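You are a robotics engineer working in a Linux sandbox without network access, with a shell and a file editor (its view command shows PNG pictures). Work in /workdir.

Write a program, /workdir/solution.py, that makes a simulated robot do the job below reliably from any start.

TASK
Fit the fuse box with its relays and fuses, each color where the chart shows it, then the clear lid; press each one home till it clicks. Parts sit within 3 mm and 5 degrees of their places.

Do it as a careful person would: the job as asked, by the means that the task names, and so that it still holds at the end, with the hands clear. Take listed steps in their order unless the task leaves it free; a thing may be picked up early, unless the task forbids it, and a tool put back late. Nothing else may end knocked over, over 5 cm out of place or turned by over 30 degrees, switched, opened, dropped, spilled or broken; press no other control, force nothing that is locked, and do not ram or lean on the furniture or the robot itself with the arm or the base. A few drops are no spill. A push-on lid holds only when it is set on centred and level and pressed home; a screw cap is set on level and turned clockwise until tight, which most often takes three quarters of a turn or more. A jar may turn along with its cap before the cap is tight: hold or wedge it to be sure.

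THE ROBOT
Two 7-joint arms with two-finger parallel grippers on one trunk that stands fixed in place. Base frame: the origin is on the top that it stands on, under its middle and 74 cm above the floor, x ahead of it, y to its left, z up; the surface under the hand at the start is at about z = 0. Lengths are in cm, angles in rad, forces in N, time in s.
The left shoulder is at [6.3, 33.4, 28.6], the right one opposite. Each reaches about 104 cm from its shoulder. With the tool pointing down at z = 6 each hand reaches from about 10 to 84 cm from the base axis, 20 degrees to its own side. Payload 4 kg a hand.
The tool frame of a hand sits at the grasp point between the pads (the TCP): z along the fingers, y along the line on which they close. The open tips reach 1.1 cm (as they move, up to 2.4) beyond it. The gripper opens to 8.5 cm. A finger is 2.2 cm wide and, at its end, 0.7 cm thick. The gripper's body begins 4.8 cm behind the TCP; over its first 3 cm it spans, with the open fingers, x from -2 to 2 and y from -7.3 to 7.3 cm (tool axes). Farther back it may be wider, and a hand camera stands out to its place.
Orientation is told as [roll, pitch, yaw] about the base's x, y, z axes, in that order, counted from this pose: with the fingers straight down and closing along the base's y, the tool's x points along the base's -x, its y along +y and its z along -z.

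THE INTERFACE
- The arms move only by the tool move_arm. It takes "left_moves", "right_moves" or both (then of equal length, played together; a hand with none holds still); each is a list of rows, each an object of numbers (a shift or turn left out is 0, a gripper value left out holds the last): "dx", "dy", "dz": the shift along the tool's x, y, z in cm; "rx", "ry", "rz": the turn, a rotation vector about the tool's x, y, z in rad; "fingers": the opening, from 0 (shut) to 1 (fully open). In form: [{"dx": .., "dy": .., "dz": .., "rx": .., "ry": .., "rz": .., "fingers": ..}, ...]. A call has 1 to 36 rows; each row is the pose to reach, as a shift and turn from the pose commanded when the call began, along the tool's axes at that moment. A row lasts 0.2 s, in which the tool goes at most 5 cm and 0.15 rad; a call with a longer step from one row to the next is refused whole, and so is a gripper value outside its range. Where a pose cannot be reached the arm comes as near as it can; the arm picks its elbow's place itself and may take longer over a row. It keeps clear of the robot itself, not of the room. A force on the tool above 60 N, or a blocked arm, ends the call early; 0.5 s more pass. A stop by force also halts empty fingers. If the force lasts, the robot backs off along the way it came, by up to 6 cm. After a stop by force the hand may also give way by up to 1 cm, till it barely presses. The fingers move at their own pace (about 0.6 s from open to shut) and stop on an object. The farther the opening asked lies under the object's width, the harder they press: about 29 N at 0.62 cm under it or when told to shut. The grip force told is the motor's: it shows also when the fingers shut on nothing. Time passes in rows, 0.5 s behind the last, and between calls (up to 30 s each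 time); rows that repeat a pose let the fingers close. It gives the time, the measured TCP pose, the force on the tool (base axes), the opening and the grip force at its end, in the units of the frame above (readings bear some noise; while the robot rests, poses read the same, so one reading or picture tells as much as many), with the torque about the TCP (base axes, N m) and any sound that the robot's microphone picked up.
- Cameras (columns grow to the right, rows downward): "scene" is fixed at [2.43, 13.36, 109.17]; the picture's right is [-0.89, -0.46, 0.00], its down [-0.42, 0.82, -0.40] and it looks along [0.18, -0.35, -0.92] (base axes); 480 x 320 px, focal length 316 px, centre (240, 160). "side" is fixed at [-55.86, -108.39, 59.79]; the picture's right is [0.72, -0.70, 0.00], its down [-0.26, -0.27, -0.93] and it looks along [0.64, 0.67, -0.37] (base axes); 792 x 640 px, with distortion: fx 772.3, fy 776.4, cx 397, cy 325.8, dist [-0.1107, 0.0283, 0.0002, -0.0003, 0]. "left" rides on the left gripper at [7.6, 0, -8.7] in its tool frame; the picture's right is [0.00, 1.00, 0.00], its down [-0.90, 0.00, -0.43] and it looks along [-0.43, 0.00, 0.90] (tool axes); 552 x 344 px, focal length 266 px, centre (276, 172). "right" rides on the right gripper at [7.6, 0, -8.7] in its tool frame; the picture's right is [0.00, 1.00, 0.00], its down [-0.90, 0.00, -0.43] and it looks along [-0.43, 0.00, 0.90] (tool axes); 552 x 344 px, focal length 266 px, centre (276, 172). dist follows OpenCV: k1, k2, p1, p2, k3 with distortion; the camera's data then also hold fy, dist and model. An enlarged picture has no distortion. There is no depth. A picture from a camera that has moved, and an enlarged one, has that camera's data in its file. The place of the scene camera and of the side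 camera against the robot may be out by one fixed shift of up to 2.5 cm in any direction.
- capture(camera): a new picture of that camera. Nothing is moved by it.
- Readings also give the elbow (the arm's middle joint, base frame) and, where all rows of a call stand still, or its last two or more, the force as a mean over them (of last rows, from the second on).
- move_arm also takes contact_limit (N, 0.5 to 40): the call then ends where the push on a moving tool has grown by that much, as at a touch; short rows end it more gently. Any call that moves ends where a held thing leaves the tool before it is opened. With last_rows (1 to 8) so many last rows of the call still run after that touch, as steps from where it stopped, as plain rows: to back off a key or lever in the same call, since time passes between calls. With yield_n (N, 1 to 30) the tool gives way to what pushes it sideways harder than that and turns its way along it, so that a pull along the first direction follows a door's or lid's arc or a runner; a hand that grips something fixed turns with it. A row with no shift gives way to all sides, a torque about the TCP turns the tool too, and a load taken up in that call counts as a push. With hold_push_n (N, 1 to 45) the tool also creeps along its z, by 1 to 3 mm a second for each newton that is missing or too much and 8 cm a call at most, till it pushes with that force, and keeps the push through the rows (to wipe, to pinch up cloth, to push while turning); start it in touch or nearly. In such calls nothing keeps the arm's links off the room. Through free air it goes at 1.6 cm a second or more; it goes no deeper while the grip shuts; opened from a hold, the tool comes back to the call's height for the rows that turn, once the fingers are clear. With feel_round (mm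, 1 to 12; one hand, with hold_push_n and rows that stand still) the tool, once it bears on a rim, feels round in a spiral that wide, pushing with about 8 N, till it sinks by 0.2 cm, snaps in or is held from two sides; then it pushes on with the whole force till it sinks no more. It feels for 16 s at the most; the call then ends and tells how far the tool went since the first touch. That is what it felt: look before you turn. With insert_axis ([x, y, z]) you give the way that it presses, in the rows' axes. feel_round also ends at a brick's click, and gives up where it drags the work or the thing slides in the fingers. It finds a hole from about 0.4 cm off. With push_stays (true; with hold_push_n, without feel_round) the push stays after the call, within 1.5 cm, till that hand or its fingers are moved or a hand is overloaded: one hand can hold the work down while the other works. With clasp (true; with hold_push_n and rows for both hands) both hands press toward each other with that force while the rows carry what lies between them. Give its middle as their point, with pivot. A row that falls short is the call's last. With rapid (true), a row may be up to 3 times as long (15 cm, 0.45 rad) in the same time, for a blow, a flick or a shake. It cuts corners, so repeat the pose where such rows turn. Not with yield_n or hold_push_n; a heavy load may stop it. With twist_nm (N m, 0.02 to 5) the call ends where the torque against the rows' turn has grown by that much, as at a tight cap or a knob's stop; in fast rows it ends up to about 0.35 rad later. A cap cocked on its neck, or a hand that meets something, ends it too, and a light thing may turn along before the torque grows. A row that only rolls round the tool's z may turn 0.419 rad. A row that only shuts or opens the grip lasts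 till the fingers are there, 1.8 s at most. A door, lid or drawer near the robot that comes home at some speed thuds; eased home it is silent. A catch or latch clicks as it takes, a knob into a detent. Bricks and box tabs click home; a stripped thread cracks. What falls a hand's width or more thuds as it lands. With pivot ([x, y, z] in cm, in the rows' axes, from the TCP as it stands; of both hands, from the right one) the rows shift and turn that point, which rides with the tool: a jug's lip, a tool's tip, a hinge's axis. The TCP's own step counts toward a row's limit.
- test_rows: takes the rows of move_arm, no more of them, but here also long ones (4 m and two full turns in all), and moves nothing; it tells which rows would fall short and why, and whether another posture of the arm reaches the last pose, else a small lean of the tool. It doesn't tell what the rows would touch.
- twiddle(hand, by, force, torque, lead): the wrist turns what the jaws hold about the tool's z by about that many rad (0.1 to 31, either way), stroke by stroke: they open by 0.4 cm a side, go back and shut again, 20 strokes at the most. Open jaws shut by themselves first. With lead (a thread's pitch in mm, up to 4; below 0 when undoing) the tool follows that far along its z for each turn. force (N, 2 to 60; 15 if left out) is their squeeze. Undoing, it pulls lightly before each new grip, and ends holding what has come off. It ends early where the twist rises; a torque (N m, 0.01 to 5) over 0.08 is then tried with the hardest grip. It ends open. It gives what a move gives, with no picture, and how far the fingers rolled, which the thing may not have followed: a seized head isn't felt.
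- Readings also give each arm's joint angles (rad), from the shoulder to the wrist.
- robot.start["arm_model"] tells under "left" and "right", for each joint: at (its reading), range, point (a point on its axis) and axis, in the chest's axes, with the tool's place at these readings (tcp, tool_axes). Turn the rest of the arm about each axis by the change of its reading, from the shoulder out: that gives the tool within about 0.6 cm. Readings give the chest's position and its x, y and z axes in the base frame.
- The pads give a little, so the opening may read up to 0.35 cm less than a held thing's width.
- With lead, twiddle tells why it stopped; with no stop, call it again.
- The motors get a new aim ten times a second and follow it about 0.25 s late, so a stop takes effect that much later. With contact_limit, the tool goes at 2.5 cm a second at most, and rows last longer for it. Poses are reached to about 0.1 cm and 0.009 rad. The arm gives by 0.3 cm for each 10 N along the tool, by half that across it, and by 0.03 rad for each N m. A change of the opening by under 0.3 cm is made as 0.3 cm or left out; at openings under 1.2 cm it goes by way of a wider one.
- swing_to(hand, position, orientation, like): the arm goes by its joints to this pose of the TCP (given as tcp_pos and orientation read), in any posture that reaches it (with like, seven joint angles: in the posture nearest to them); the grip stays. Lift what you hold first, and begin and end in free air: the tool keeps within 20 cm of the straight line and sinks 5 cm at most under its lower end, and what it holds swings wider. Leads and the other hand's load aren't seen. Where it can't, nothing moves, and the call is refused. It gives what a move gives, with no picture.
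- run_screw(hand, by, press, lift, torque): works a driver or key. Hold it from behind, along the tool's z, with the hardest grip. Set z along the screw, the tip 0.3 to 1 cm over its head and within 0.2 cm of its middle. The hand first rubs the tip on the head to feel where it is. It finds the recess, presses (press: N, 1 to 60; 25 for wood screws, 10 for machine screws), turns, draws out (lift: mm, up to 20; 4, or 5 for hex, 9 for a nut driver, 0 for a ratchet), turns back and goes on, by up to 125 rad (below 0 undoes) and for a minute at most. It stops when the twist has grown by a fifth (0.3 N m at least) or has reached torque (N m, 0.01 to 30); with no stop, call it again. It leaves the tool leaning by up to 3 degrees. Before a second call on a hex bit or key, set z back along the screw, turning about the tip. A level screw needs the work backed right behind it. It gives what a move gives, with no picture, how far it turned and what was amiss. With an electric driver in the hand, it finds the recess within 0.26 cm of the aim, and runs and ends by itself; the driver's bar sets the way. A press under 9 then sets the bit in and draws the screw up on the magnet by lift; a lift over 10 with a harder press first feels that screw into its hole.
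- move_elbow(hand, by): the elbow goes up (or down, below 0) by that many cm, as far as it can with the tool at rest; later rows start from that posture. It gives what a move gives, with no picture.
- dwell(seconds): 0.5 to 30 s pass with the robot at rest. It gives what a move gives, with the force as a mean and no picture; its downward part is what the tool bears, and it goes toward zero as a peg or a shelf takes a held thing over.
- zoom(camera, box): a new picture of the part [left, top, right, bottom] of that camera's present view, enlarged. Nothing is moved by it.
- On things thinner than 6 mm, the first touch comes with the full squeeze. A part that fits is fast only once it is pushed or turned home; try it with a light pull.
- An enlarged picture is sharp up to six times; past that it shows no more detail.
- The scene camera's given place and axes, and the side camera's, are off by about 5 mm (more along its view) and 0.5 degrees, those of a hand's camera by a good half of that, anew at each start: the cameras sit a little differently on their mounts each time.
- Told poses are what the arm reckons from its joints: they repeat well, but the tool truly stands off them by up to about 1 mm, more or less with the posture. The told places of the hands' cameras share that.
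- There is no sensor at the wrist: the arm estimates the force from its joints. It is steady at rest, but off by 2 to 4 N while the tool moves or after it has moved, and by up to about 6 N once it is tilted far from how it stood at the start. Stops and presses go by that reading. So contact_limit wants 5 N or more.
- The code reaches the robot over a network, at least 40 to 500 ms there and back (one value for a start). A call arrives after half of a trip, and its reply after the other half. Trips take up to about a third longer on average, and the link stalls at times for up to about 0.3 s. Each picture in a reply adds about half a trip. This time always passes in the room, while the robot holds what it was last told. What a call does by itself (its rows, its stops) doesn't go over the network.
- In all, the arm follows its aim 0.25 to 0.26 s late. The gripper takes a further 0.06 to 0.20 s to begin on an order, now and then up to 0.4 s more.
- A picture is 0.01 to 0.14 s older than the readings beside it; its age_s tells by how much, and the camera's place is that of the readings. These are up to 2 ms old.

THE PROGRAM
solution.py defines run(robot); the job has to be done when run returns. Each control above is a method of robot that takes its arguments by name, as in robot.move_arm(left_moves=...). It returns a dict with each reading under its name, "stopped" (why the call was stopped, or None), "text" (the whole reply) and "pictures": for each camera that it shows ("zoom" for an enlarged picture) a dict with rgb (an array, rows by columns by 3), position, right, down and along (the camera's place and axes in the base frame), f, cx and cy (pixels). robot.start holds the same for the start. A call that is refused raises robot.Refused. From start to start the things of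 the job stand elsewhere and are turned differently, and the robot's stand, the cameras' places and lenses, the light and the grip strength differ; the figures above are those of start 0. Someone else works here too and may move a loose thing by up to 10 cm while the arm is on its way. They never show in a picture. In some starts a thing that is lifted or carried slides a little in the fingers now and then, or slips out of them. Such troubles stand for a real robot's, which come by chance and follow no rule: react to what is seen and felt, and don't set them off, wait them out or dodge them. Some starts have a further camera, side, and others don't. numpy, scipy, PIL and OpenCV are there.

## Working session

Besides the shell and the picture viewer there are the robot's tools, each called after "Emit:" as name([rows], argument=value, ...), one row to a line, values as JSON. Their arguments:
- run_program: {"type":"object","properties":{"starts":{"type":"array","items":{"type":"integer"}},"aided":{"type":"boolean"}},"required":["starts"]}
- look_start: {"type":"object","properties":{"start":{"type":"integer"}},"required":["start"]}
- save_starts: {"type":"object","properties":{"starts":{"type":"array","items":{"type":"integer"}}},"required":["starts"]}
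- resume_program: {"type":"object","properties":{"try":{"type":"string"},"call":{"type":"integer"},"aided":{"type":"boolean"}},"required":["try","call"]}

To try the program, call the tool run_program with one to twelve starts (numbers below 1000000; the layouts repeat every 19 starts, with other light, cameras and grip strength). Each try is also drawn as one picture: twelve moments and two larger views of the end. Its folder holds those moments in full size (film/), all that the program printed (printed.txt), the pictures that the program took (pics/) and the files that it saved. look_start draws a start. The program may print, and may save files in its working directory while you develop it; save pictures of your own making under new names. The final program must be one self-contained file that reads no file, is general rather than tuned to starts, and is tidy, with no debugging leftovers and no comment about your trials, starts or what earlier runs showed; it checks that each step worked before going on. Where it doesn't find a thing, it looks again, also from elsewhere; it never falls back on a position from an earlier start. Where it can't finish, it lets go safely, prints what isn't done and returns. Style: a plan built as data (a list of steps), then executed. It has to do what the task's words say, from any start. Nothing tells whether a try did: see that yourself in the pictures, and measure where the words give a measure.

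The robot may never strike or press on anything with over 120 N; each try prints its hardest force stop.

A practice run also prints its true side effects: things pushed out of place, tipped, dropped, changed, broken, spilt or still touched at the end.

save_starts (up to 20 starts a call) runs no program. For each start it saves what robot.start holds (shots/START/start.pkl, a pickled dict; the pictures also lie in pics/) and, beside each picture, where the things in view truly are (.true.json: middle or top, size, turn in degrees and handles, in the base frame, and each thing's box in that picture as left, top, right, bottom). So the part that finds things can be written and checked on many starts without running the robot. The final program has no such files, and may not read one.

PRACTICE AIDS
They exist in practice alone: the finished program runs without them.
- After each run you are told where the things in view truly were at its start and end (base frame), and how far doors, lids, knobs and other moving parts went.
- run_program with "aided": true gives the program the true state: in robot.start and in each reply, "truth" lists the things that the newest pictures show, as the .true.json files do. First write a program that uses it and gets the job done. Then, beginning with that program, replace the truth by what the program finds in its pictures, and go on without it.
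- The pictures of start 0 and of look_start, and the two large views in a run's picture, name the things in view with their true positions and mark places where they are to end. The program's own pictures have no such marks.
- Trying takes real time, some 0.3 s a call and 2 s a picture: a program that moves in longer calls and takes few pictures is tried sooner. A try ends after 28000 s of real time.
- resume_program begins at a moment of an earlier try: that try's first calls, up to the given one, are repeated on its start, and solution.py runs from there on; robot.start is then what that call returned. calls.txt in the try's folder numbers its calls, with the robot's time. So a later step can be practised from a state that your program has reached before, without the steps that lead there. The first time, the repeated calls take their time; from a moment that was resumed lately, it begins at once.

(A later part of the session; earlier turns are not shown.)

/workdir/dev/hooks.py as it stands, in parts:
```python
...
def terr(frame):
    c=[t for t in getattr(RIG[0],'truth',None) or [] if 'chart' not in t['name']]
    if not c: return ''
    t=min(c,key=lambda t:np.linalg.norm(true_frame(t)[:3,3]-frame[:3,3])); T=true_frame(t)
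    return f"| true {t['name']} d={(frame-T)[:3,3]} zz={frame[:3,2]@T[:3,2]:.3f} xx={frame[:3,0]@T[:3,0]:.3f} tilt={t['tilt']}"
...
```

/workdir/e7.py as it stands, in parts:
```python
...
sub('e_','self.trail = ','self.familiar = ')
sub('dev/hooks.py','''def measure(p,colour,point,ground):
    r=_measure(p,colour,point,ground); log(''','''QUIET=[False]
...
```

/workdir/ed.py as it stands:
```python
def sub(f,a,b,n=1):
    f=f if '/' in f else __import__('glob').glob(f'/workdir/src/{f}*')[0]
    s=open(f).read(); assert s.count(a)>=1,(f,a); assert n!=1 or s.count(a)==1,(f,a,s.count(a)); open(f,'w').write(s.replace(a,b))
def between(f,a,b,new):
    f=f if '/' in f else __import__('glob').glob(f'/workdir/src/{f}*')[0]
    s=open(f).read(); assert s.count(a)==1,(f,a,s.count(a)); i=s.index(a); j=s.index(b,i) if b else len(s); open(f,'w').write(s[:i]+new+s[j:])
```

View /workdir/runs/023_start42/film.png

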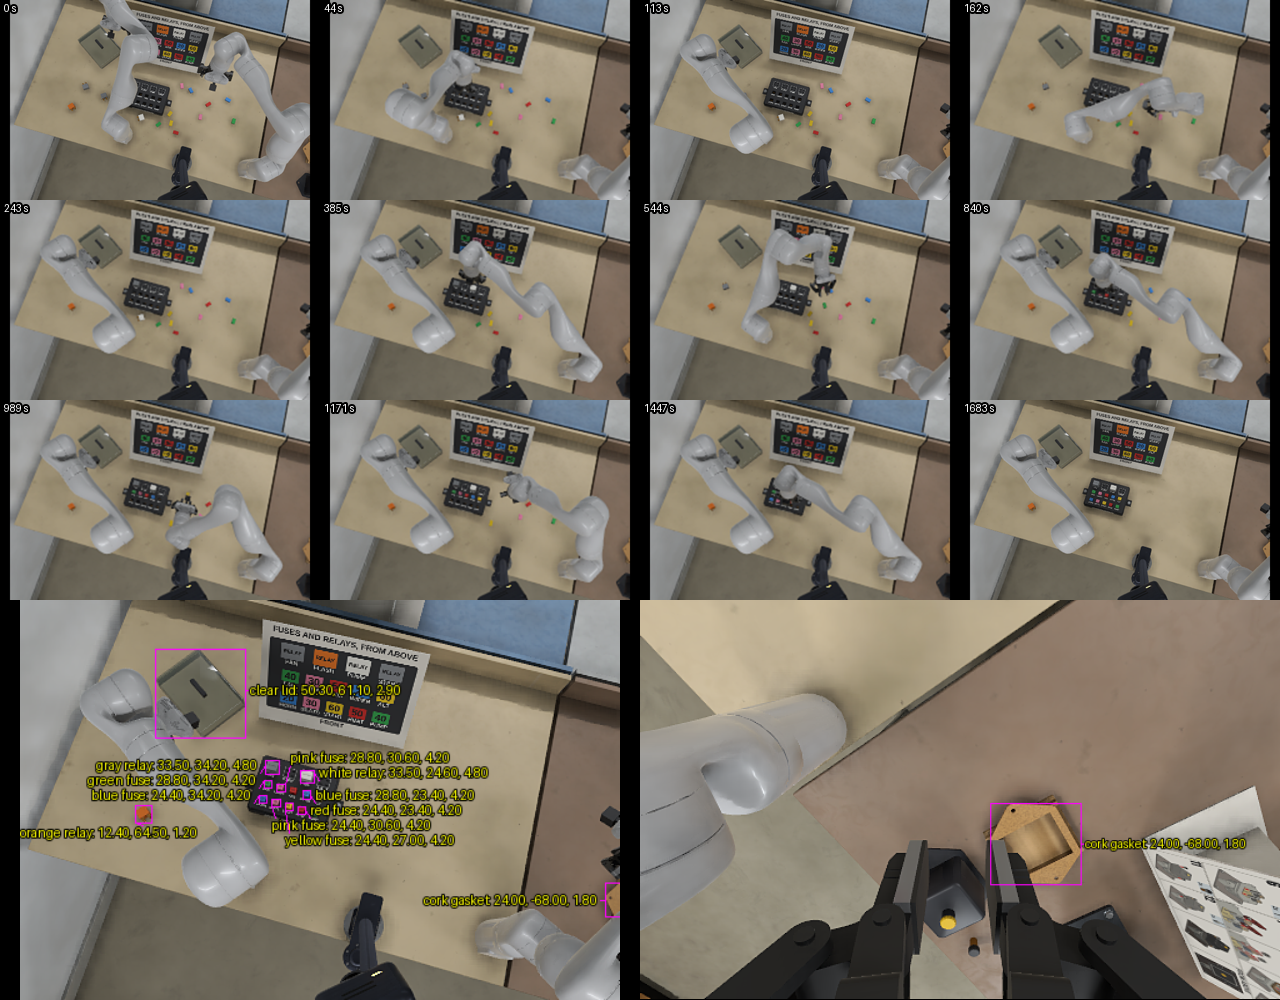

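```bash
cd /workdir; python3 - <<'E'
from ed import *
sub('dev/hooks.py',"if 'chart' not in t['name']]","if t['name'].split()[-1] in ('fuse','relay','lid')]")
E
awk '/STEP fit socket 9/,/STEP fit socket 10/' runs/023_start48/log.txt | cut -c1-270; echo; awk '/STEP check the fitted/,/STEP fit the lid/' runs/023_start48/log.txt | cut -c1-250; grep -n "PRINT\|yellow" runs/023_start48/log.txt | cut -c1-220 | head -70
```

```text
[557 1102s 907r] STEP fit socket 9
[560 1104s 910r]   measure yellow fit=0.67 certain=False | true yellow fuse d=[0.1  0.01 0.  ] zz=-1.000 xx=-1.000 tilt=90
[563 1108s 914r]   measure yellow fit=0.66 certain=True | true yellow fuse d=[ 0.1  -0.02  0.  ] zz=1.000 xx=1.000 tilt=90
[566 1111s 917r]   measure yellow fit=0.67 certain=False | true yellow fuse d=[ 0.08 -0.13  0.  ] zz=-1.000 xx=-1.000 tilt=90
[569 1114s 921r]   measure yellow fit=0.78 certain=True | true yellow fuse d=[ 0.1 -0.1  0. ] zz=1.000 xx=1.000 tilt=90
[569 1114s 922r] MOVE yellow fuse [47.  -8.2  0.7] left -> [48.  -9.   0.7] side cost 1.0 slant 0.00 w 1.7
[573 1119s 926r]   measure yellow fit=0.79 certain=True | true yellow fuse d=[ 0.1  -0.16  0.  ] zz=1.000 xx=1.000 tilt=90
[575 1125s 929r]   lower 8 h=-0.03 calls=1
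[576 1126s 930r]   grip 1.68
[581 1138s 939r]   lower 5 h=0.39 calls=1
[583 1141s 945r] MOVE yellow fuse [48.  -9.   0.7] left -> [48.   24.    1.45] up cost 3.0 slant 0.78 w 1.7
[587 1156s 957r]   measure yellow fit=0.84 certain=False | true yellow fuse d=[0.18 0.   0.  ] zz=1.000 xx=1.000 tilt=90
[589 1162s 960r]   lower 8 h=0.01 calls=1
[590 1163s 961r]   grip 1.68
[596 1181s 977r]   lower 5 h=0.32 calls=1
[598 1184s 979r] MOVE yellow fuse [48.   24.    1.45] left -> [44.83  6.15  4.25] up cost 1.2 slant 0.00 w 1.7
[602 1188s 983r]   measure yellow fit=0.80 certain=True | true yellow fuse d=[ 0.09 -0.01 -0.05] zz=1.000 xx=1.000 tilt=0
[604 1194s 986r]   lower 8 h=-0.04 calls=1
[605 1195s 986r]   grip 1.68
[609 1204s 996r]   box [ 0.   -0.01] 0.06  | true yellow fuse d=[0.09 0.03 0.04] zz=1.000 xx=1.000 tilt=0
[611 1211s 1000r]   lower 6 h=0.65 calls=1
[612 1216s 1004r]   heard snap
[612 1216s 1004r]   push/feel 20 went [ 0.02 -0.02  0.66] z 6.78 w 1.68 True [0.0, 0.9, -3.6] : the force on the tool changed
[614 1218s 1005r] STEP fit socket 10

[1249 2422s 2040r] STEP check the fitted parts
[1255 2430s 2046r]   COLOUR yellow -> None
[1255 2430s 2046r] STEP fit what is left
[1258 2433s 2050r]   measure red fit=0.64 certain=True | true red fuse d=[ 0.06  0.09 -0.05] zz=1.000 xx=-1.000 tilt=0
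[1258 2433s 2054r] MOVE red fuse [39.06  0.29  1.45] right -> [30.    9.    1.45] up cost 2.2 slant 0.00 w 1.7
[1262 2440s 2058r]   measure red fit=0.64 certain=True | true red fuse d=[ 0.06  0.01 -0.05] zz=1.000 xx=-1.000 tilt=0
[1264 2445s 2062r]   lower 8 h=-0.03 calls=1
[1265 2447s 2063r]   grip 1.68
[1270 2457s 2072r]   lower 5 h=0.40 calls=1
[1272 2460s 2075r] MOVE red fuse [30.    9.    1.45] right -> [48.42 10.55  4.25] up cost 1.7 slant 0.00 w 1.7
[1276 2462s 2077r]   measure red fit=0.73 certain=True | true red fuse d=[ 0.09  0.02 -0.05] zz=1.000 xx=-1.000 tilt=0
[1278 2468s 2080r]   lower 8 h=-0.04 calls=1
[1279 2470s 2081r]   grip 1.68
[1283 2475s 2088r]   box [-0.01 -0.  ] -0.04  | true red fuse d=[-0.01  0.02 -0.02] zz=1.000 xx=-1.000 tilt=0
[1285 2482s 2093r]   lower 6 h=0.81 calls=1
[1286 2486s 2097r]   heard snap
[1287 2487s 2098r]   push/feel 20 went [ 0.01 -0.01  0.83] z 6.77 w 1.68 True [0.1, 4.7, 0.8] 
[1289 2490s 2100r] STEP fit the lid
8:[40 96s 76r] ['gray', 'orange', 'white', 'gray', 'green', 'pink', 'red', 'blue', 'yellow', 'blue', 'pink', 'yellow', 'red', 'green'] [ 57.14 -28.66] 175.7565456043389
10:[46 101s 81r]   note None new [('blue', 32.4, 8.5, 0.8), ('green', 41.0, -5.5, 0.8), ('yellow', 46.1, -8.6, 0.8), ('yellow', 38.7, 16.5, 0.8), ('orange', 52.4, 21.6, 1.4), ('white', 44.8, 26.1, 1.4)] gone [] moved []
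25:[90 148s 136r]   note new [] gone [('yellow', 44.7, 12.9, 4.8)] moved []
45:[133 260s 223r]   note None new [('yellow', 40.2, 17.4, 0.8)] gone [] moved []
56:[158 317s 269r] PRINT fit socket 2: the orange relay did not go into its socket
121:[314 658s 543r] PRINT fit socket 5: the left hand did not get there: stopped (left hand): the held thing left the tool; the commanded pose is now the measured one
150:[398 807s 670r] PRINT fit socket 6: the fingers did not close on the pink fuse
152:[401 812s 673r] PRINT fit socket 6: the pink fuse is not where it was
161:[414 832s 689r] PRINT fit socket 6: the left hand did not get there: stopped (left hand): the held thing left the tool; the commanded pose is now the measured one
214:[560 1104s 910r]   measure yellow fit=0.67 certain=False | true yellow fuse d=[0.1  0.01 0.  ] zz=-1.000 xx=-1.000 tilt=90
215:[563 1108s 914r]   measure yellow fit=0.66 certain=True | true yellow fuse d=[ 0.1  -0.02  0.  ] zz=1.000 xx=1.000 tilt=90
216:[566 1111s 917r]   measure yellow fit=0.67 certain=False | true yellow fuse d=[ 0.08 -0.13  0.  ] zz=-1.000 xx=-1.000 tilt=90
217:[569 1114s 921r]   measure yellow fit=0.78 certain=True | true yellow fuse d=[ 0.1 -0.1  0. ] zz=1.000 xx=1.000 tilt=90
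218:[569 1114s 922r] MOVE yellow fuse [47.  -8.2  0.7] left -> [48.  -9.   0.7] side cost 1.0 slant 0.00 w 1.7
219:[573 1119s 926r]   measure yellow fit=0.79 certain=True | true yellow fuse d=[ 0.1  -0.16  0.  ] zz=1.000 xx=1.000 tilt=90
223:[583 1141s 945r] MOVE yellow fuse [48.  -9.   0.7] left -> [48.   24.    1.45] up cost 3.0 slant 0.78 w 1.7
224:[587 1156s 957r]   measure yellow fit=0.84 certain=False | true yellow fuse d=[0.18 0.   0.  ] zz=1.000 xx=1.000 tilt=90
228:[598 1184s 979r] MOVE yellow fuse [48.   24.    1.45] left -> [44.83  6.15  4.25] up cost 1.2 slant 0.00 w 1.7
229:[602 1188s 983r]   measure yellow fit=0.80 certain=True | true yellow fuse d=[ 0.09 -0.01 -0.05] zz=1.000 xx=1.000 tilt=0
232:[609 1204s 996r]   box [ 0.   -0.01] 0.06  | true yellow fuse d=[0.09 0.03 0.04] zz=1.000 xx=1.000 tilt=0
274:[698 1408s 1134r] MOVE yellow fuse [39.7  17.08  0.7 ] left -> [45.  24.   0.7] side cost 1.3 slant 0.00 w 1.7
275:[702 1412s 1138r]   measure yellow fit=0.81 certain=True | true yellow fuse d=[ 0.1  -0.03  0.  ] zz=1.000 xx=1.000 tilt=90
279:[712 1432s 1150r] MOVE yellow fuse [45.  24.   0.7] left -> [45.   24.    1.45] up cost 3.1 slant 0.78 w 1.7
280:[716 1448s 1159r]   measure yellow fit=0.83 certain=False | true yellow fuse d=[0.05 0.05 0.  ] zz=1.000 xx=1.000 tilt=90
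285:[723 1466s 1168r] PRINT fit socket 12: the left hand did not get there: stopped (left hand): the held thing left the tool; the commanded pose is now the measured one
286:[726 1479s 1175r]   note yellow new [('yellow', 43.1, 5.6, 4.8), ('yellow', 31.5, 27.7, 0.8)] gone [] moved []
287:[745 1486s 1189r]   measure yellow fit=0.34 certain=True | true yellow fuse d=[0.34 0.78 1.25] zz=1.000 xx=1.000 tilt=0
288:[754 1499s 1200r]   FREE yellow fit=0.37 [44.88  6.14  6.1 ] [ 0.  0. -1.] | true yellow fuse d=[ 0.08 -0.06  1.9 ] zz=-1.000 xx=-1.000 tilt=0
289:[754 1499s 1200r]   COLOUR yellow -> None
290:[754 1499s 1200r]   COLOUR yellow -> None
291:[754 1499s 1202r] MOVE yellow fuse [44.88  6.14  6.1 ] left -> [33.  15.   0.7] side cost 3.8 slant 0.75 w 1.7
292:[758 1508s 1209r]   measure yellow fit=0.41 certain=True | true yellow fuse d=[0.12 0.53 1.9 ] zz=1.000 xx=-1.000 tilt=0
293:[758 1508s 1209r] PRINT fit socket 12: the yellow fuse is not as it was
294:[758 1508s 1211r] MOVE yellow fuse [44.92  6.73  6.1 ] left -> [48.   24.    1.45] up cost 1.2 slant 0.00 w 1.4
295:[762 1514s 1216r]   measure yellow fit=0.46 certain=True | true yellow fuse d=[-0.58 -0.    1.9 ] zz=1.000 xx=1.000 tilt=0
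296:[762 1514s 1216r] PRINT fit socket 12: the yellow fuse is not as it was
297:[764 1519s 1220r]   note yellow new [('red', 51.9, 40.4, 0.8)] gone [] moved []
298:[765 1519s 1221r]   measure yellow fit=0.50 certain=True | true yellow fuse d=[-0.79 -0.41  1.25] zz=1.000 xx=0.999 tilt=0
299:[774 1530s 1232r]   FREE yellow fit=0.39 [44.83  6.03  5.8 ] [0.06 0.02 1.  ] | true yellow fuse d=[ 0.03 -0.17  1.6 ] zz=0.998 xx=0.998 tilt=0
300:[774 1530s 1234r] MOVE yellow fuse [44.83  6.03  5.8 ] left -> [48.   24.    1.45] up cost 1.3 slant 0.06 w 1.7
301:[778 1535s 1238r]   measure yellow fit=0.42 certain=True | true yellow fuse d=[ 0.11 -0.3   1.54] zz=0.998 xx=0.999 tilt=0
304:[782 1544s 1241r] PRINT fit socket 12: the fingers did not close on the yellow fuse
305:[786 1549s 1246r]   measure yellow fit=0.53 certain=True | true yellow fuse d=[ 1.05 -0.09  1.25] zz=1.000 xx=1.000 tilt=0
306:[795 1560s 1259r]   FREE yellow fit=0.39 [44.89  6.22  5.85] [0.09 0.24 0.97] | true yellow fuse d=[0.09 0.02 1.65] zz=0.966 xx=0.996 tilt=0
307:[795 1560s 1259r]   COLOUR yellow -> None
308:[795 1560s 1261r] MOVE yellow fuse [44.89  6.22  5.85] left -> [48.   24.    1.45] up cost 2.4 slant 0.26 w 1.7
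309:[799 1572s 1267r]   measure yellow fit=0.30 certain=True | true yellow fuse d=[ 0.12 -0.29  1.91] zz=0.965 xx=0.995 tilt=0
310:[799 1572s 1267r] PRINT fit socket 12: the yellow fuse is not to be made out
311:[802 1576s 1270r]   measure yellow fit=0.61 certain=True | true yellow fuse d=[ 1.05 -0.05  1.25] zz=1.000 xx=-1.000 tilt=0
312:[811 1586s 1285r]   FREE yellow fit=0.36 [44.96  6.21  5.82] [-0.09  0.21  0.97] | true yellow fuse d=[0.16 0.01 1.62] zz=0.974 xx=0.996 tilt=0
313:[811 1586s 1285r]   COLOUR yellow -> None
314:[811 1586s 1288r] MOVE yellow fuse [44.96  6.21  5.82] left -> [30.    6.    1.45] up cost 1.9 slant 0.23 w 1.7
315:[815 1597s 1293r]   measure yellow fit=0.51 certain=True | true yellow fuse d=[0.08 0.37 1.34] zz=0.975 xx=0.997 tilt=0
318:[819 1606s 1297r] PRINT fit socket 12: the fingers did not close on the yellow fuse
319:[823 1612s 1301r]   measure yellow fit=0.39 certain=True | true yellow fuse d=[1.09 0.35 1.15] zz=0.995 xx=1.000 tilt=6
320:[832 1624s 1321r]   FREE yellow fit=0.39 [45.25  6.14  5.81] [-0.23 -0.15  0.96] | true yellow fuse d=[ 0.35 -0.06  1.51] zz=0.971 xx=-0.972 tilt=6
321:[832 1624s 1321r]   COLOUR yellow -> None
322:[832 1624s 1325r] MOVE yellow fuse [45.25  6.14  5.81] left -> [48.   24.    1.45] up cost 2.5 slant 0.28 w 1.4
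323:[836 1639s 1331r]   measure yellow fit=0.40 certain=True | true yellow fuse d=[ 0.55 -0.07  1.35] zz=0.972 xx=-0.971 tilt=6
326:[840 1647s 1335r] PRINT fit socket 12: the fingers did not close on the yellow fuse
327:[844 1652s 1340r]   measure yellow fit=0.41 certain=True | true yellow fuse d=[-0.17 -0.36  1.15] zz=0.995 xx=0.999 tilt=6
328:[853 1662s 1355r]   FREE yellow fit=0.41 [45.08  6.32  5.83] [0. 0. 1.] | true yellow fuse d=[0.18 0.02 1.53] zz=0.995 xx=-1.000 tilt=6
329:[853 1662s 1359r] MOVE yellow fuse [45.08  6.32  5.83] left -> [48.   24.    1.45] up cost 2.1 slant 0.30 w 1.4
330:[857 1672s 1364r]   measure yellow fit=0.60 certain=True | true yellow fuse d=[0.31 0.02 1.53] zz=0.995 xx=-1.000 tilt=6
335:[870 1694s 1379r]   measure yellow fit=0.65 certain=False | true yellow fuse d=[0.1  0.03 0.  ] zz=-1.000 xx=-1.000 tilt=90
336:[873 1697s 1382r]   measure yellow fit=0.59 certain=True | true yellow fuse d=[0.07 0.03 0.  ] zz=1.000 xx=1.000 tilt=90
337:[873 1697s 1384r] MOVE yellow fuse [32.47 28.43  0.7 ] right -> [30.    3.    1.45] up cost 3.7 slant 0.87 w 1.7
338:[881 1723s 1396r]   measure yellow fit=0.81 certain=True | true yellow fuse d=[ 0.03 -0.01  0.  ] zz=1.000 xx=1.000 tilt=90
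342:[893 1751s 1414r] MOVE yellow fuse [30.    3.    1.45] right -> [52.02 10.56  4.25] up cost 0.6 slant 0.00 w 1.7
343:[897 1756s 1418r]   measure yellow fit=0.69 certain=True | true yellow fuse d=[ 0.04 -0.04 -0.05] zz=1.000 xx=1.000 tilt=0
```

View /workdir/runs/023_start48/film.png

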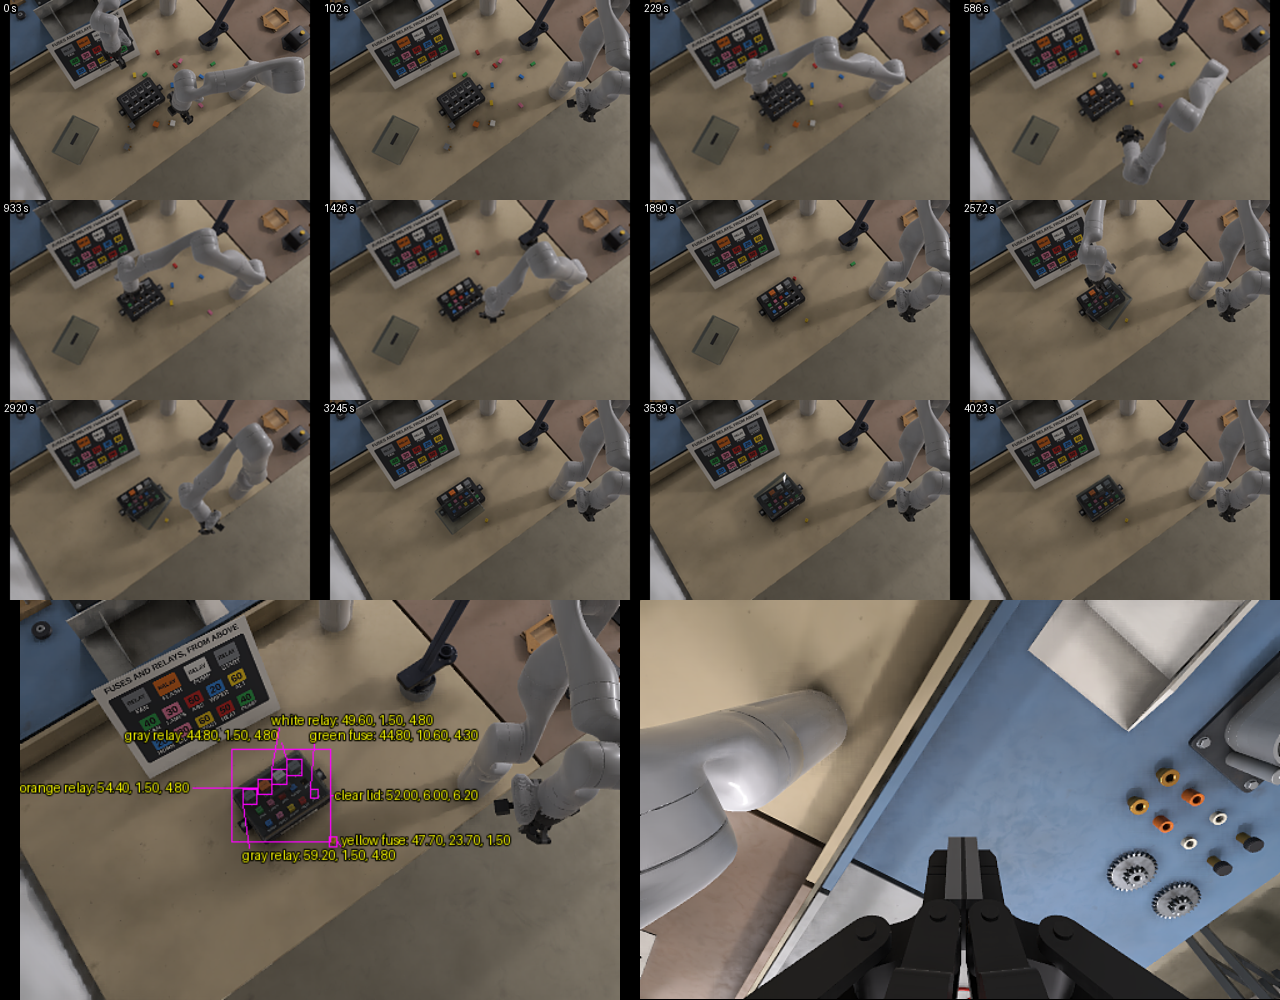

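```bash
cd /workdir; cat t35.py; cat ld.py; sed -n '/^class Picture/,/^def /p' src/c_see.py; sed -n 343,420p runs/023_start48/log.txt | cut -c1-200 | grep -v "measure\|lower"
```

```text
from t16 import *
ims=[]
for f in sorted(sum([glob.glob(g) for g in sys.argv[1:]],[])):
    p,d=PK(f); fr=d['frame']; col=d['colour']; im=p.rgb.copy(); draw(im,p,fr,KIND_OF[col].half,(0,255,0))
    tr=[t for t in d['truth'] or [] if np.linalg.norm(np.array(t['centre'][:2])-fr[:2,3])<2]
    half=np.array(KIND_OF[col].half); tops=carry(fr,corners(half)); face=grow(p.cover(tops[tops[:,2]>fr[2,3]]),-.15*p.scale(fr[:3,3]))&~p.hidden
    whole=p.cover(tops); ar=grow(whole,1.2*p.scale(fr[:3,3]))&~whole&p.wood&~p.hidden
    g=np.percentile(p.light[ar],75) if ar.any() else 0
    u=p.project(fr[:3,3]).astype(int); cr=np.pad(im,((150,150),(150,150),(0,0)))[u[1]:u[1]+300,u[0]:u[0]+300].copy()
    if cr.shape[:2]!=(300,300) or not face.any(): continue
    cv2.putText(cr,f"{f[14:16]}/{f[-8:-4]} T:{tr[0]['name'] if tr else '-'} ->{face_colour(p,col,fr)}",(2,16),0,.55,(255,255,0),2)
    cv2.putText(cr,f"L{np.percentile(p.light[face],60)-g:.2f} t{np.median(p.tint[face],0).round(2)} b{p.bench[0].round(2)}",(2,292),0,.45,(0,255,255),1); ims.append(cr)
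show(ims[:28],7,sc=.72)
import pickle,time,json,glob,os,sys
for f in sorted(glob.glob('/workdir/src/*.py')): exec(compile(open(f).read(),f,'exec'))
from mont import mont
np.set_printoptions(precision=3,suppress=True,linewidth=170)
def L(f): return list(pickle.load(open(f,'rb'))['pictures'].values())[0]
def xyz(T): return np.array([*T[:2,3],np.degrees(heading(T))]).round(1)
def truth(s,name): return [t for t in json.load(open(f'/workdir/shots/{s}/pics/000_scene.true.json'))['things'] if name in t['name']]
def PK(f):
    d=pickle.load(open(f,'rb')); p=Picture(d['shot'],d['fix'],d['bench'])
    p.hidden=np.unpackbits(d['hidden'])[:p.shape[0]*p.shape[1]].reshape(p.shape)>0
    return p,d
def show(ims,cols,out='pics/a.png',sc=1):
    o=mont([np.ascontiguousarray(i[:,:,::-1]) for i in ims],cols)
    cv2.imwrite('/workdir/'+out,cv2.resize(o,None,fx=sc,fy=sc,interpolation=cv2.INTER_AREA if sc<1 else cv2.INTER_CUBIC))
def draw(im,p,frame,half,col=(0,255,255)):
    c=p.project(carry(frame,corners(half)))
    for a in range(8):
        for b in (1,2,4):
            if not a&b: cv2.line(im,tuple(np.rint(np.clip(c[a],-999,1999)*16).astype(int)),tuple(np.rint(np.clip(c[a|b],-999,1999)*16).astype(int)),col,1,cv2.LINE_AA,4)
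class Picture:
    """One picture, with its camera's corrected pose and its colours against the bench."""

    def __init__(self, shot, fix, bench=None):
        self.rgb = np.ascontiguousarray(shot["rgb"], np.uint8)
        axes = np.array([shot["right"], shot["down"], shot["along"]]).T
        self.told = pose(Rotation.from_matrix(axes).as_matrix(), shot["position"])
        self.frame = self.told @ fix
        self.focal, self.centre = shot["f"], np.array([shot["cx"], shot["cy"]]) - 0.5
        self.shape = self.rgb.shape[:2]
        self.hidden = np.zeros(self.shape, bool)
        logs = np.log(cv2.GaussianBlur(self.rgb.astype(np.float32), (0, 0), 0.8) + 1)
        tint = np.dstack([logs[..., 0] - logs[..., 1], logs[..., 2] - logs[..., 1]])
        self.bench = bench or (WOOD, np.log(130))
        before_robot = self.cover(spread(35, 30, 5) + (40, 0, 0))
        usable = (logs[..., 1] > 4.1) & (before_robot | (before_robot.mean() < 0.12))
        for width in (0.16, 0.09, 0.06):
            woody = usable & (np.linalg.norm(tint - self.bench[0], axis=2) < width)
            if woody.mean() > 0.03:
                self.bench = np.median(tint[woody], 0), np.median(logs[..., 1][woody])
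        self.tint, self.light = tint - self.bench[0], logs[..., 1] - self.bench[1]
        self.clipped = logs[..., 0] > np.log(248)
        self.tint[self.clipped, 0] = np.maximum(self.tint[self.clipped, 0], 0)
        self.off_wood = np.linalg.norm(self.tint, axis=2)
        self.vivid = np.linalg.norm(self.tint + WOOD, axis=2)
        self.hue = np.degrees(np.arctan2(self.tint[..., 1] + WOOD[1], self.tint[..., 0] + WOOD[0]))
        self.wood = (self.off_wood < 0.11) & (self.light > -1.0)
        self.plain = (self.tint @ unit(-WOOD) > 0.11 - 0.02 * self.clipped) & (self.vivid < 0.25)
        self.black, self.deck = self.light < -0.6, np.zeros(self.shape, bool)

    def mark_deck(self, box):
        """Note the pixels of the box's deck, which count as black however it shines."""
        self.deck = self.cover(carry(box, corners((*BOX_HALF, 0)) + (0, 0, DECK + 0.7)))
        seen = self.light[self.deck & self.plain & ~self.hidden]
        if len(seen):
            self.black |= self.deck & (self.light < min(np.percentile(seen, 25) + 0.3, -0.1))

    def hued(self, low, high, least=VIVID):
        """The vivid pixels with a hue between two angles (degrees)."""
        return (self.vivid > least) & ((self.hue - low) % 360 < high - low)

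    def project(self, points):
        """Pixels of points; those behind the camera land far outside."""
        local = (np.asarray(points, float) - self.frame[:3, 3]) @ self.frame[:3, :3]
        return self.centre + self.focal * local[..., :2] / np.maximum(local[..., 2:], 1e-3)

    def scale(self, point):
        """Pixels for each cm at a point."""
        return self.focal / max((point - self.frame[:3, 3]) @ self.frame[:3, 2], 1e-3)

    def onto(self, pixels, height, frame=None):
        """Where the sight lines of pixels meet a level plane."""
        frame = self.frame if frame is None else frame
        flat = (np.asarray(pixels, float) - self.centre) / self.focal
        sight = flat @ frame[:3, :2].T + frame[:3, 2]
        return frame[:3, 3] + sight * (height - frame[2, 3]) / np.minimum(sight[..., 2:], -1e-3)

    def sample(self, image, points):
        """The values of an image at points; zero outside the picture."""
        column, row = np.moveaxis(np.rint(np.clip(self.project(points), -9, 9999)).astype(int), -1, 0)
        inside = (column >= 0) & (column < self.shape[1]) & (row >= 0) & (row < self.shape[0])
        return image[row * inside, column * inside] * inside

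    def flatten(self, image, plane, half, scale):
        """An image as seen square on to a plane, with the plane's y along the rows."""
        x, y = np.meshgrid(*(np.arange(-round(h * scale), round(h * scale) + 1) / scale for h in half))
        pixels = self.project(carry(plane, np.dstack([x, y, 0 * x]))).astype(np.float32)
        return cv2.remap(image, pixels[..., 0], pixels[..., 1], cv2.INTER_LINEAR)

    def cover(self, points):
        """The pixels that the convex hull of points covers."""
        mask = np.zeros(self.shape, np.uint8)
        ahead = (points - self.frame[:3, 3]) @ self.frame[:3, 2] > 0.5
        if ahead.sum() > 2:
            pixels = np.clip(self.project(points[ahead]), -9999, 9999)
            cv2.fillConvexPoly(mask, cv2.convexHull(np.rint(pixels).astype(np.int32)), 1)
        return mask > 0

    def cover_blocks(self, blocks, margin=0.0):
        mask = np.zeros(self.shape, bool)
        for frame, half in blocks:
            mask |= self.cover(carry(frame, corners(np.add(half, margin))))
        return mask

    def cover_rods(self, rods):
        mask = np.zeros(self.shape, np.uint8)
        for start, end, radius in rods:
            for point in np.linspace(start, end, int(np.linalg.norm(end - start) / radius * 2) + 2):
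                size = radius * self.scale(point)
                if size < self.focal:
                    pixel = np.clip(self.project(point), -9999, 9999)
                    cv2.circle(mask, tuple(int(v) for v in pixel), int(size), 1, -1)
        return mask > 0


def spread(half_x, half_y, step, z=0.0):
[900 1763s 1421r]   grip 1.68
[904 1768s 1425r]   box [0.03 0.  ] -0.01  | true yellow fuse d=[ 0.05 -0.23 -0.04] zz=1.000 xx=1.000 tilt=0
[907 1781s 1432r]   heard snap
[907 1781s 1432r]   push/feel 24 went [0.14 0.09 1.07] z 6.77 w 1.68 True [-0.6, -0.3, 0.7] : it sank and bears again, or i
[908 1784s 1434r]   push/feel 20 went [ 0.   -0.01 -0.  ] z 6.77 w 1.68 True [-0.7, 0.0, 0.9] ): the force on the tool change
[910 1787s 1436r] STEP fit socket 13
[913 1790s 1440r] MOVE red fuse [ 28.1  -12.36   0.7 ] right -> [30.   6.   0.7] side cost 2.0 slant 0.00 w 1.7
[920 1803s 1447r]   grip 1.72
[927 1817s 1458r] MOVE red fuse [30.   6.   0.7] right -> [33.   -6.    1.45] up cost 3.1 slant 0.87 w 1.7
[934 1840s 1470r]   grip 1.72
[943 1861s 1483r] MOVE red fuse [33.   -6.    1.45] right -> [48.42 10.55  4.25] up cost 1.6 slant 0.00 w 1.7
[950 1873s 1490r]   grip 1.68
[952 1879s 1494r]   heard thud
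[952 1879s 1494r]   MISS right [10.12  9.21  1.7  -0.   -0.01 -2.05] [39.23  0.42 14.13] [ 0.77  0.56 -0.02  1.67  0.01  0.92 -0.31] [-1.8, 0.6, 0.4] []
[958 1890s 1501r]   note red new [('red', 37.8, -0.7, 0.8), ('red', 50.3, 5.6, 4.8)] gone [] moved []
[959 1890s 1501r]   note red new [('pink', 53.9, 5.8, 4.8)] gone [] moved []
[961 1890s 1502r]   note red new [('pink', 54.0, 10.2, 4.8)] gone [] moved [('yellow', 46.6, 22.9, 0.8)]
[966 1890s 1505r]   note red new [] gone [('red', 51.9, 40.4, 0.8)] moved []
[986 1910s 1536r]   FREE red fit=0.35 [52.13  6.15  5.89] [ 0.2  -0.16 -0.97] | true red fuse d=[ 0.13 -0.05  1.69] zz=-0.967 xx=-0.979 tilt=0
[986 1910s 1536r]   COLOUR red -> None
[986 1910s 1549r] MOVE red fuse [52.13  6.15  5.89] left -> [27.   -3.    1.45] side cost 3.0 slant 0.26 w 1.4
[990 1925s 1557r] PRINT fit socket 13: the red fuse is not as it was
[990 1925s 1559r] MOVE red fuse [52.4   5.94  5.65] left -> [51.   -9.    1.45] up cost 2.4 slant 0.00 w 1.7
[994 1932s 1564r] PRINT fit socket 13: the red fuse is not as it was
[1006 1962s 1592r]   FREE red fit=0.43 [52.67  6.15  6.52] [0.51 0.05 0.86] | true red fuse d=[ 0.67 -0.05  2.32] zz=0.857 xx=0.857 tilt=0
[1006 1962s 1592r]   COLOUR red -> None
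[1006 1962s 1592r]   COLOUR red -> None
[1006 1962s 1592r]   COLOUR red -> None
[1006 1962s 1592r] PRINT fit socket 13: the red fuse is not to be made out
[1009 1972s 1599r]   COLOUR pink -> red
[1018 1983s 1620r]   FREE red fit=0.39 [51.93  6.11  5.83] [-0.21  0.06  0.98] | true red fuse d=[-0.07 -0.09  1.63] zz=0.977 xx=-0.027 tilt=0
[1018 1983s 1620r]   COLOUR red -> None
[1018 1983s 1622r] MOVE red fuse [51.93  6.11  5.83] left -> [57.   -9.    1.45] up cost 2.6 slant 0.21 w 1.4
[1023 1995s 1634r] PRINT fit socket 13: the red fuse is not as it was
[1023 1995s 1636r] MOVE red fuse [52.15  5.93  5.65] left -> [45.   -9.    1.45] up cost 2.3 slant 0.00 w 1.4
[1030 2010s 1649r]   grip 0.0
[1031 2012s 1649r] PRINT fit socket 13: the fingers did not close on the red fuse
[1034 2016s 1654r]   note red new [('red', 56.9, 40.1, 0.8)] gone [] moved []
[1044 2028s 1676r]   FREE red fit=0.50 [52.11  6.1   5.81] [-0.19  0.08  0.98] | true red fuse d=[ 0.11 -0.1   1.61] zz=0.979 xx=-0.983 tilt=0
[1044 2028s 1678r] MOVE red fuse [52.11  6.1   5.81] right -> [33.   15.    1.45] up cost 2.9 slant 0.20 w 1.4
[1054 2055s 1696r]   grip 0.0
[1055 2056s 1697r] PRINT fit socket 13: the fingers did not close on the red fuse
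[1068 2076s 1720r]   FREE red fit=0.42 [52.08  6.    6.19] [-0.07  0.05  1.  ] | true red fuse d=[ 0.08 -0.1   1.89] zz=0.998 xx=0.997 tilt=3
[1068 2076s 1720r]   COLOUR red -> None
[1068 2076s 1720r]   COLOUR red -> None
[1068 2076s 1727r] MOVE red fuse [52.08  6.    6.19] right -> [33.   15.    1.45] up cost 1.5 slant 0.09 w 1.7
[1072 2088s 1737r]   COLOUR red -> None
[1072 2088s 1737r] PRINT fit socket 13: the red fuse is not to be made out
[1072 2088s 1737r] STEP fit socket 14
[1084 2103s 1758r]   FREE red fit=0.39 [52.17  5.98  5.93] [-0.03 -0.03  1.  ] | true red fuse d=[ 0.17 -0.12  1.63] zz=0.999 xx=-1.000 tilt=3
```

```bash
cd /workdir; for s in 49 55; do echo == $s; awk '/STEP fit the lid/,0' runs/023_start$s/log.txt | grep -v "lower\|Traceback" | cut -c1-230 | tail -60; done
```

```text
== 49
[1239 2605s 2045r]   measure black fit=0.32 certain=True | true blue fuse d=[33.41 31.93  0.65] zz=1.000 xx=0.925 tilt=1
[1239 2605s 2045r]   COLOUR black -> None
[1249 2616s 2062r]   LID fit=-0.17 [84.64 45.75  5.92] [0.18 0.01 0.98] [84.3  45.91  3.9 ] [([56.9, 1.4, 6.9], 19)]
[1249 2616s 2062r]   COLOUR black -> None
[1249 2616s 2062r]   COLOUR black -> None
[1249 2616s 2062r] PRINT fit the lid: the lid is not to be made out
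[1259 2632s 2077r]   note black new [] gone [('black', 91.3, 43.6, 5.5)] moved []
[1299 2709s 2142r]   note black new [('black', 91.3, 43.6, 5.5)] gone [] moved []
[1302 2712s 2146r]   measure black fit=0.30 certain=True | true blue fuse d=[33.16 32.07  0.65] zz=1.000 xx=0.924 tilt=1
[1311 2722s 2162r]   LID fit=-0.18 [93.51 46.68  6.31] [ 0.03 -0.34  0.94] [94.2  46.75  4.38] [([56.9, 1.4, 6.9], 19)]
[1311 2722s 2162r]   COLOUR black -> None
[1311 2722s 2162r]   COLOUR black -> None
[1311 2722s 2162r]   COLOUR black -> None
[1311 2722s 2162r] PRINT fit the lid: the lid is not to be made out
[1322 2737s 2176r]   note black new [] gone [('black', 91.3, 43.6, 5.5)] moved []
[1363 2814s 2244r]   note black new [('black', 91.3, 43.5, 5.5)] gone [] moved []
[1366 2817s 2247r]   measure black fit=0.32 certain=True | true blue fuse d=[33.36 32.04  0.65] zz=1.000 xx=0.924 tilt=1
[1366 2817s 2247r]   COLOUR black -> None
[1375 2828s 2261r]   LID fit=-0.16 [93.34 48.4   6.98] [-0.03 -0.33  0.94] [94.01 48.34  5.04] [([56.9, 1.4, 6.9], 19)]
[1375 2828s 2261r]   COLOUR black -> None
[1375 2828s 2261r]   COLOUR black -> None
[1375 2828s 2261r]   COLOUR black -> None
[1375 2828s 2261r] PRINT fit the lid: the lid is not to be made out
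[1386 2843s 2275r]   note black new [] gone [('black', 91.3, 43.5, 5.5)] moved []
[1426 2919s 2336r]   note black new [('black', 91.4, 43.5, 5.5)] gone [] moved []
[1429 2921s 2339r]   measure black fit=0.32 certain=True | true blue fuse d=[33.35 32.01  0.65] zz=1.000 xx=0.924 tilt=1
[1429 2921s 2339r]   COLOUR black -> None
[1439 2934s 2353r]   LID fit=-0.18 [85.49 45.29  4.95] [0. 0. 1.] [85.49 45.29  2.9 ] [([56.9, 1.4, 6.9], 19)]
[1439 2934s 2353r]   COLOUR black -> None
[1439 2934s 2353r]   COLOUR black -> None
[1439 2934s 2353r] PRINT fit the lid: the lid is not to be made out
[1449 2950s 2369r]   note black new [] gone [('black', 91.4, 43.5, 5.5)] moved []
[1489 3024s 2428r]   note black new [('black', 91.3, 43.6, 5.5)] gone [] moved []
[1492 3027s 2431r]   measure black fit=0.32 certain=True | true blue fuse d=[33.33 32.03  0.65] zz=1.000 xx=0.924 tilt=1
[1492 3027s 2431r]   COLOUR black -> None
[1501 3041s 2450r]   LID fit=-0.15 [93.73 50.75  5.74] [ 0.05 -0.33  0.94] [94.4  50.88  3.81] [([56.9, 1.4, 6.9], 19)]
[1501 3041s 2450r]   COLOUR black -> None
[1501 3041s 2450r]   COLOUR black -> None
[1501 3041s 2450r]   COLOUR black -> None
[1501 3041s 2450r] PRINT fit the lid: the lid is not to be made out
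[1512 3053s 2462r]   note black new [] gone [('black', 91.3, 43.6, 5.5)] moved []
[1553 3132s 2523r]   note black new [('black', 91.4, 43.5, 5.5)] gone [] moved []
[1556 3135s 2527r]   measure black fit=0.32 certain=True | true blue fuse d=[33.7  31.86  0.65] zz=1.000 xx=0.925 tilt=1
[1556 3135s 2527r]   COLOUR black -> None
[1566 3149s 2543r]   LID fit=-0.09 [88.46 50.46  8.17] [-0.4   0.01  0.92] [89.09 49.94  6.29] [([56.9, 1.4, 6.9], 19)]
[1566 3149s 2543r]   COLOUR black -> None
[1566 3149s 2543r]   COLOUR black -> None
[1566 3149s 2543r]   COLOUR black -> None
[1566 3149s 2543r] PRINT fit the lid: the lid is not to be made out
[1576 3159s 2553r]   note black new [] gone [('black', 91.4, 43.5, 5.5)] moved []
[1654 3339s 2679r]   note black new [('black', 89.8, 44.4, 5.5)] gone [] moved []
[1657 3341s 2682r]   measure black fit=0.31 certain=True | true blue fuse d=[32.1  32.66  0.65] zz=1.000 xx=0.922 tilt=1
[1657 3341s 2682r]   COLOUR black -> None
[1667 3353s 2695r]   LID fit=-0.12 [80.64 37.26 11.91] [ 0.38 -0.22  0.9 ] [81.48 36.94 10.07] [([56.9, 1.4, 6.9], 19)]
[1667 3353s 2695r]   COLOUR black -> None
[1667 3353s 2695r]   COLOUR black -> None
[1667 3353s 2695r]   COLOUR black -> None
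[1667 3353s 2695r] PRINT fit the lid: the lid is not to be made out
[1667 3353s 2695r] STEP clear the hands
[1668 3366s 2701r] PRINT Not fitted: lid.
== 55
[1006 2121s 1679r]   note black new [('gray', 31.9, -17.5, 1.4)] gone [] moved []
[1024 2151s 1710r]   note black new [] gone [('gray', 31.9, -17.5, 1.4)] moved []
[1089 2278s 1817r]   measure black fit=0.48 certain=True | true red fuse d=[ 0.47 -1.7   4.75] zz=1.000 xx=-1.000 tilt=0
[1089 2278s 1817r]   COLOUR black -> None
[1098 2286s 1831r]   LID fit=0.50 [35.54 -4.9   7.86] [0.23 0.14 0.96] [35.11 -4.57  5.88] [([34.9, -4.4, 6.1], 14)]
[1098 2286s 1833r] MOVE lid [35.54 -4.9   7.86] right -> [45.   21.    4.95] up cost 3.4 slant 0.27 w 1.36
[1102 2295s 1838r]   measure black fit=0.50 certain=True | true clear lid d=[ 0.46 -0.27 -0.34] zz=0.967 xx=-0.974 tilt=14
[1105 2304s 1843r]   grip 1.4
[1116 2328s 1862r]   measure black fit=0.80 certain=True | true clear lid d=[ 0.21 -0.09  0.  ] zz=1.000 xx=-1.000 tilt=0
[1116 2328s 1862r] MOVE lid [45.21 20.91  4.95] right -> [28.91  1.93  8.25] up cost 0.8 slant 0.00 w 1.36
[1120 2332s 1865r]   measure black fit=0.75 certain=True | true clear lid d=[ 0.21 -0.1   0.  ] zz=1.000 xx=-1.000 tilt=0
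[1123 2341s 1869r]   grip 1.4
[1130 2354s 1878r]   grip 0.0
[1132 2354s 1879r] DROP lid [30.25 -7.68 20.24] -> [([11.9, -0.8, 6.0], 14)]
[1132 2354s 1879r] PRINT fit the lid: forced drop
[1154 2368s 1899r]   note black new [('white', 35.0, -14.1, 1.4)] gone [] moved []
[1156 2370s 1901r]   note black new [] gone [('white', 35.0, -14.1, 1.4)] moved []
[1164 2381s 1912r]   note black new [('black', 20.2, -5.5, 5.5)] gone [] moved []
[1167 2386s 1917r]   measure black fit=0.49 certain=True | true green fuse d=[-4.11  0.21  0.75] zz=1.000 xx=-1.000 tilt=0
[1167 2386s 1917r]   COLOUR black -> None
[1176 2396s 1936r]   LID fit=0.59 [ 27.82 -10.55   7.99] [ 0.23 -0.11  0.97] [ 27.99 -10.06   6.01] [([28.1, -10.0, 6.0], 14)]
[1176 2396s 1937r] MOVE lid [ 27.82 -10.55   7.99] left -> [45.   21.    4.95] up cost 3.4 slant 0.26 w 1.36
[1180 2405s 1942r]   measure black fit=0.54 certain=True | true clear lid d=[-0.12 -0.43  0.04] zz=0.967 xx=-0.973 tilt=14
[1180 2405s 1942r]   COLOUR black -> None
[1183 2414s 1948r]   grip 1.4
[1194 2439s 1969r]   measure black fit=0.75 certain=True | true clear lid d=[-0.12 -0.08  0.  ] zz=1.000 xx=-1.000 tilt=0
[1194 2439s 1969r] MOVE lid [44.98 20.92  4.95] left -> [28.91  1.93  8.25] up cost 0.6 slant 0.00 w 1.36
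[1198 2443s 1973r]   measure black fit=0.74 certain=True | true clear lid d=[-0.12 -0.03  0.  ] zz=1.000 xx=-1.000 tilt=0
[1201 2452s 1980r]   grip 1.4
[1206 2460s 1987r]   heard thud
[1209 2463s 1989r]   grip 0.0
[1211 2463s 1991r] DROP lid [28.76  2.   20.23] -> [([-0.1, 0.1, 6.3], 0)]
[1211 2463s 1991r] PRINT fit the lid: forced drop
[1221 2470s 2000r]   note black new [('black', -12.9, 30.8, 5.5)] gone [] moved []
[1234 2483s 2013r]   note black new [] gone [('black', -12.9, 30.8, 5.5)] moved []
[1234 2483s 2013r] PRINT fit the lid: the lid is not where it was
[1244 2492s 2025r]   note black new [('black', -12.9, 30.7, 5.5)] gone [] moved []
[1258 2510s 2042r]   note black new [] gone [('black', -12.9, 30.7, 5.5)] moved []
[1258 2510s 2042r] PRINT fit the lid: the lid is not where it was
[1269 2525s 2060r]   note black new [('black', -13.0, 31.0, 5.5)] gone [] moved []
[1284 2539s 2074r]   note black new [] gone [('black', -13.0, 31.0, 5.5)] moved []
[1284 2539s 2074r] PRINT fit the lid: the lid is not where it was
[1295 2547s 2086r]   note black new [('black', -12.9, 30.8, 5.5)] gone [] moved []
[1308 2562s 2101r]   note black new [] gone [('black', -12.9, 30.8, 5.5)] moved []
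[1308 2562s 2101r] PRINT fit the lid: the lid is not where it was
[1318 2571s 2112r]   note black new [('black', -12.9, 30.9, 5.5)] gone [] moved []
[1331 2587s 2132r]   note black new [] gone [('black', -12.9, 30.9, 5.5)] moved []
[1331 2587s 2132r] PRINT fit the lid: the lid is not where it was
[1341 2599s 2147r]   note black new [('black', -13.0, 31.0, 5.5)] gone [] moved []
[1354 2612s 2162r]   note black new [] gone [('black', -13.0, 31.0, 5.5)] moved []
[1354 2612s 2162r] PRINT fit the lid: the lid is not where it was
[1364 2619s 2173r]   note black new [('black', -12.9, 30.9, 5.5)] gone [] moved []
[1378 2630s 2187r]   measure black fit=0.07 certain=True | true blue fuse d=[-36.87  21.95   0.75] zz=1.000 xx=-0.994 tilt=0
[1387 2640s 2205r]   LID fit=-0.12 [ 1.37 33.93  7.28] [-0.   -0.09  1.  ] [ 1.56 33.93  5.23] [([29.0, 2.0, 6.3], 0)]
[1387 2640s 2205r]   COLOUR black -> None
[1387 2640s 2205r]   COLOUR black -> None
[1387 2640s 2205r]   COLOUR black -> None
[1387 2640s 2205r] PRINT fit the lid: the lid is not to be made out
[1387 2640s 2205r] STEP clear the hands
[1389 2653s 2214r] PRINT Not fitted: lid.
```

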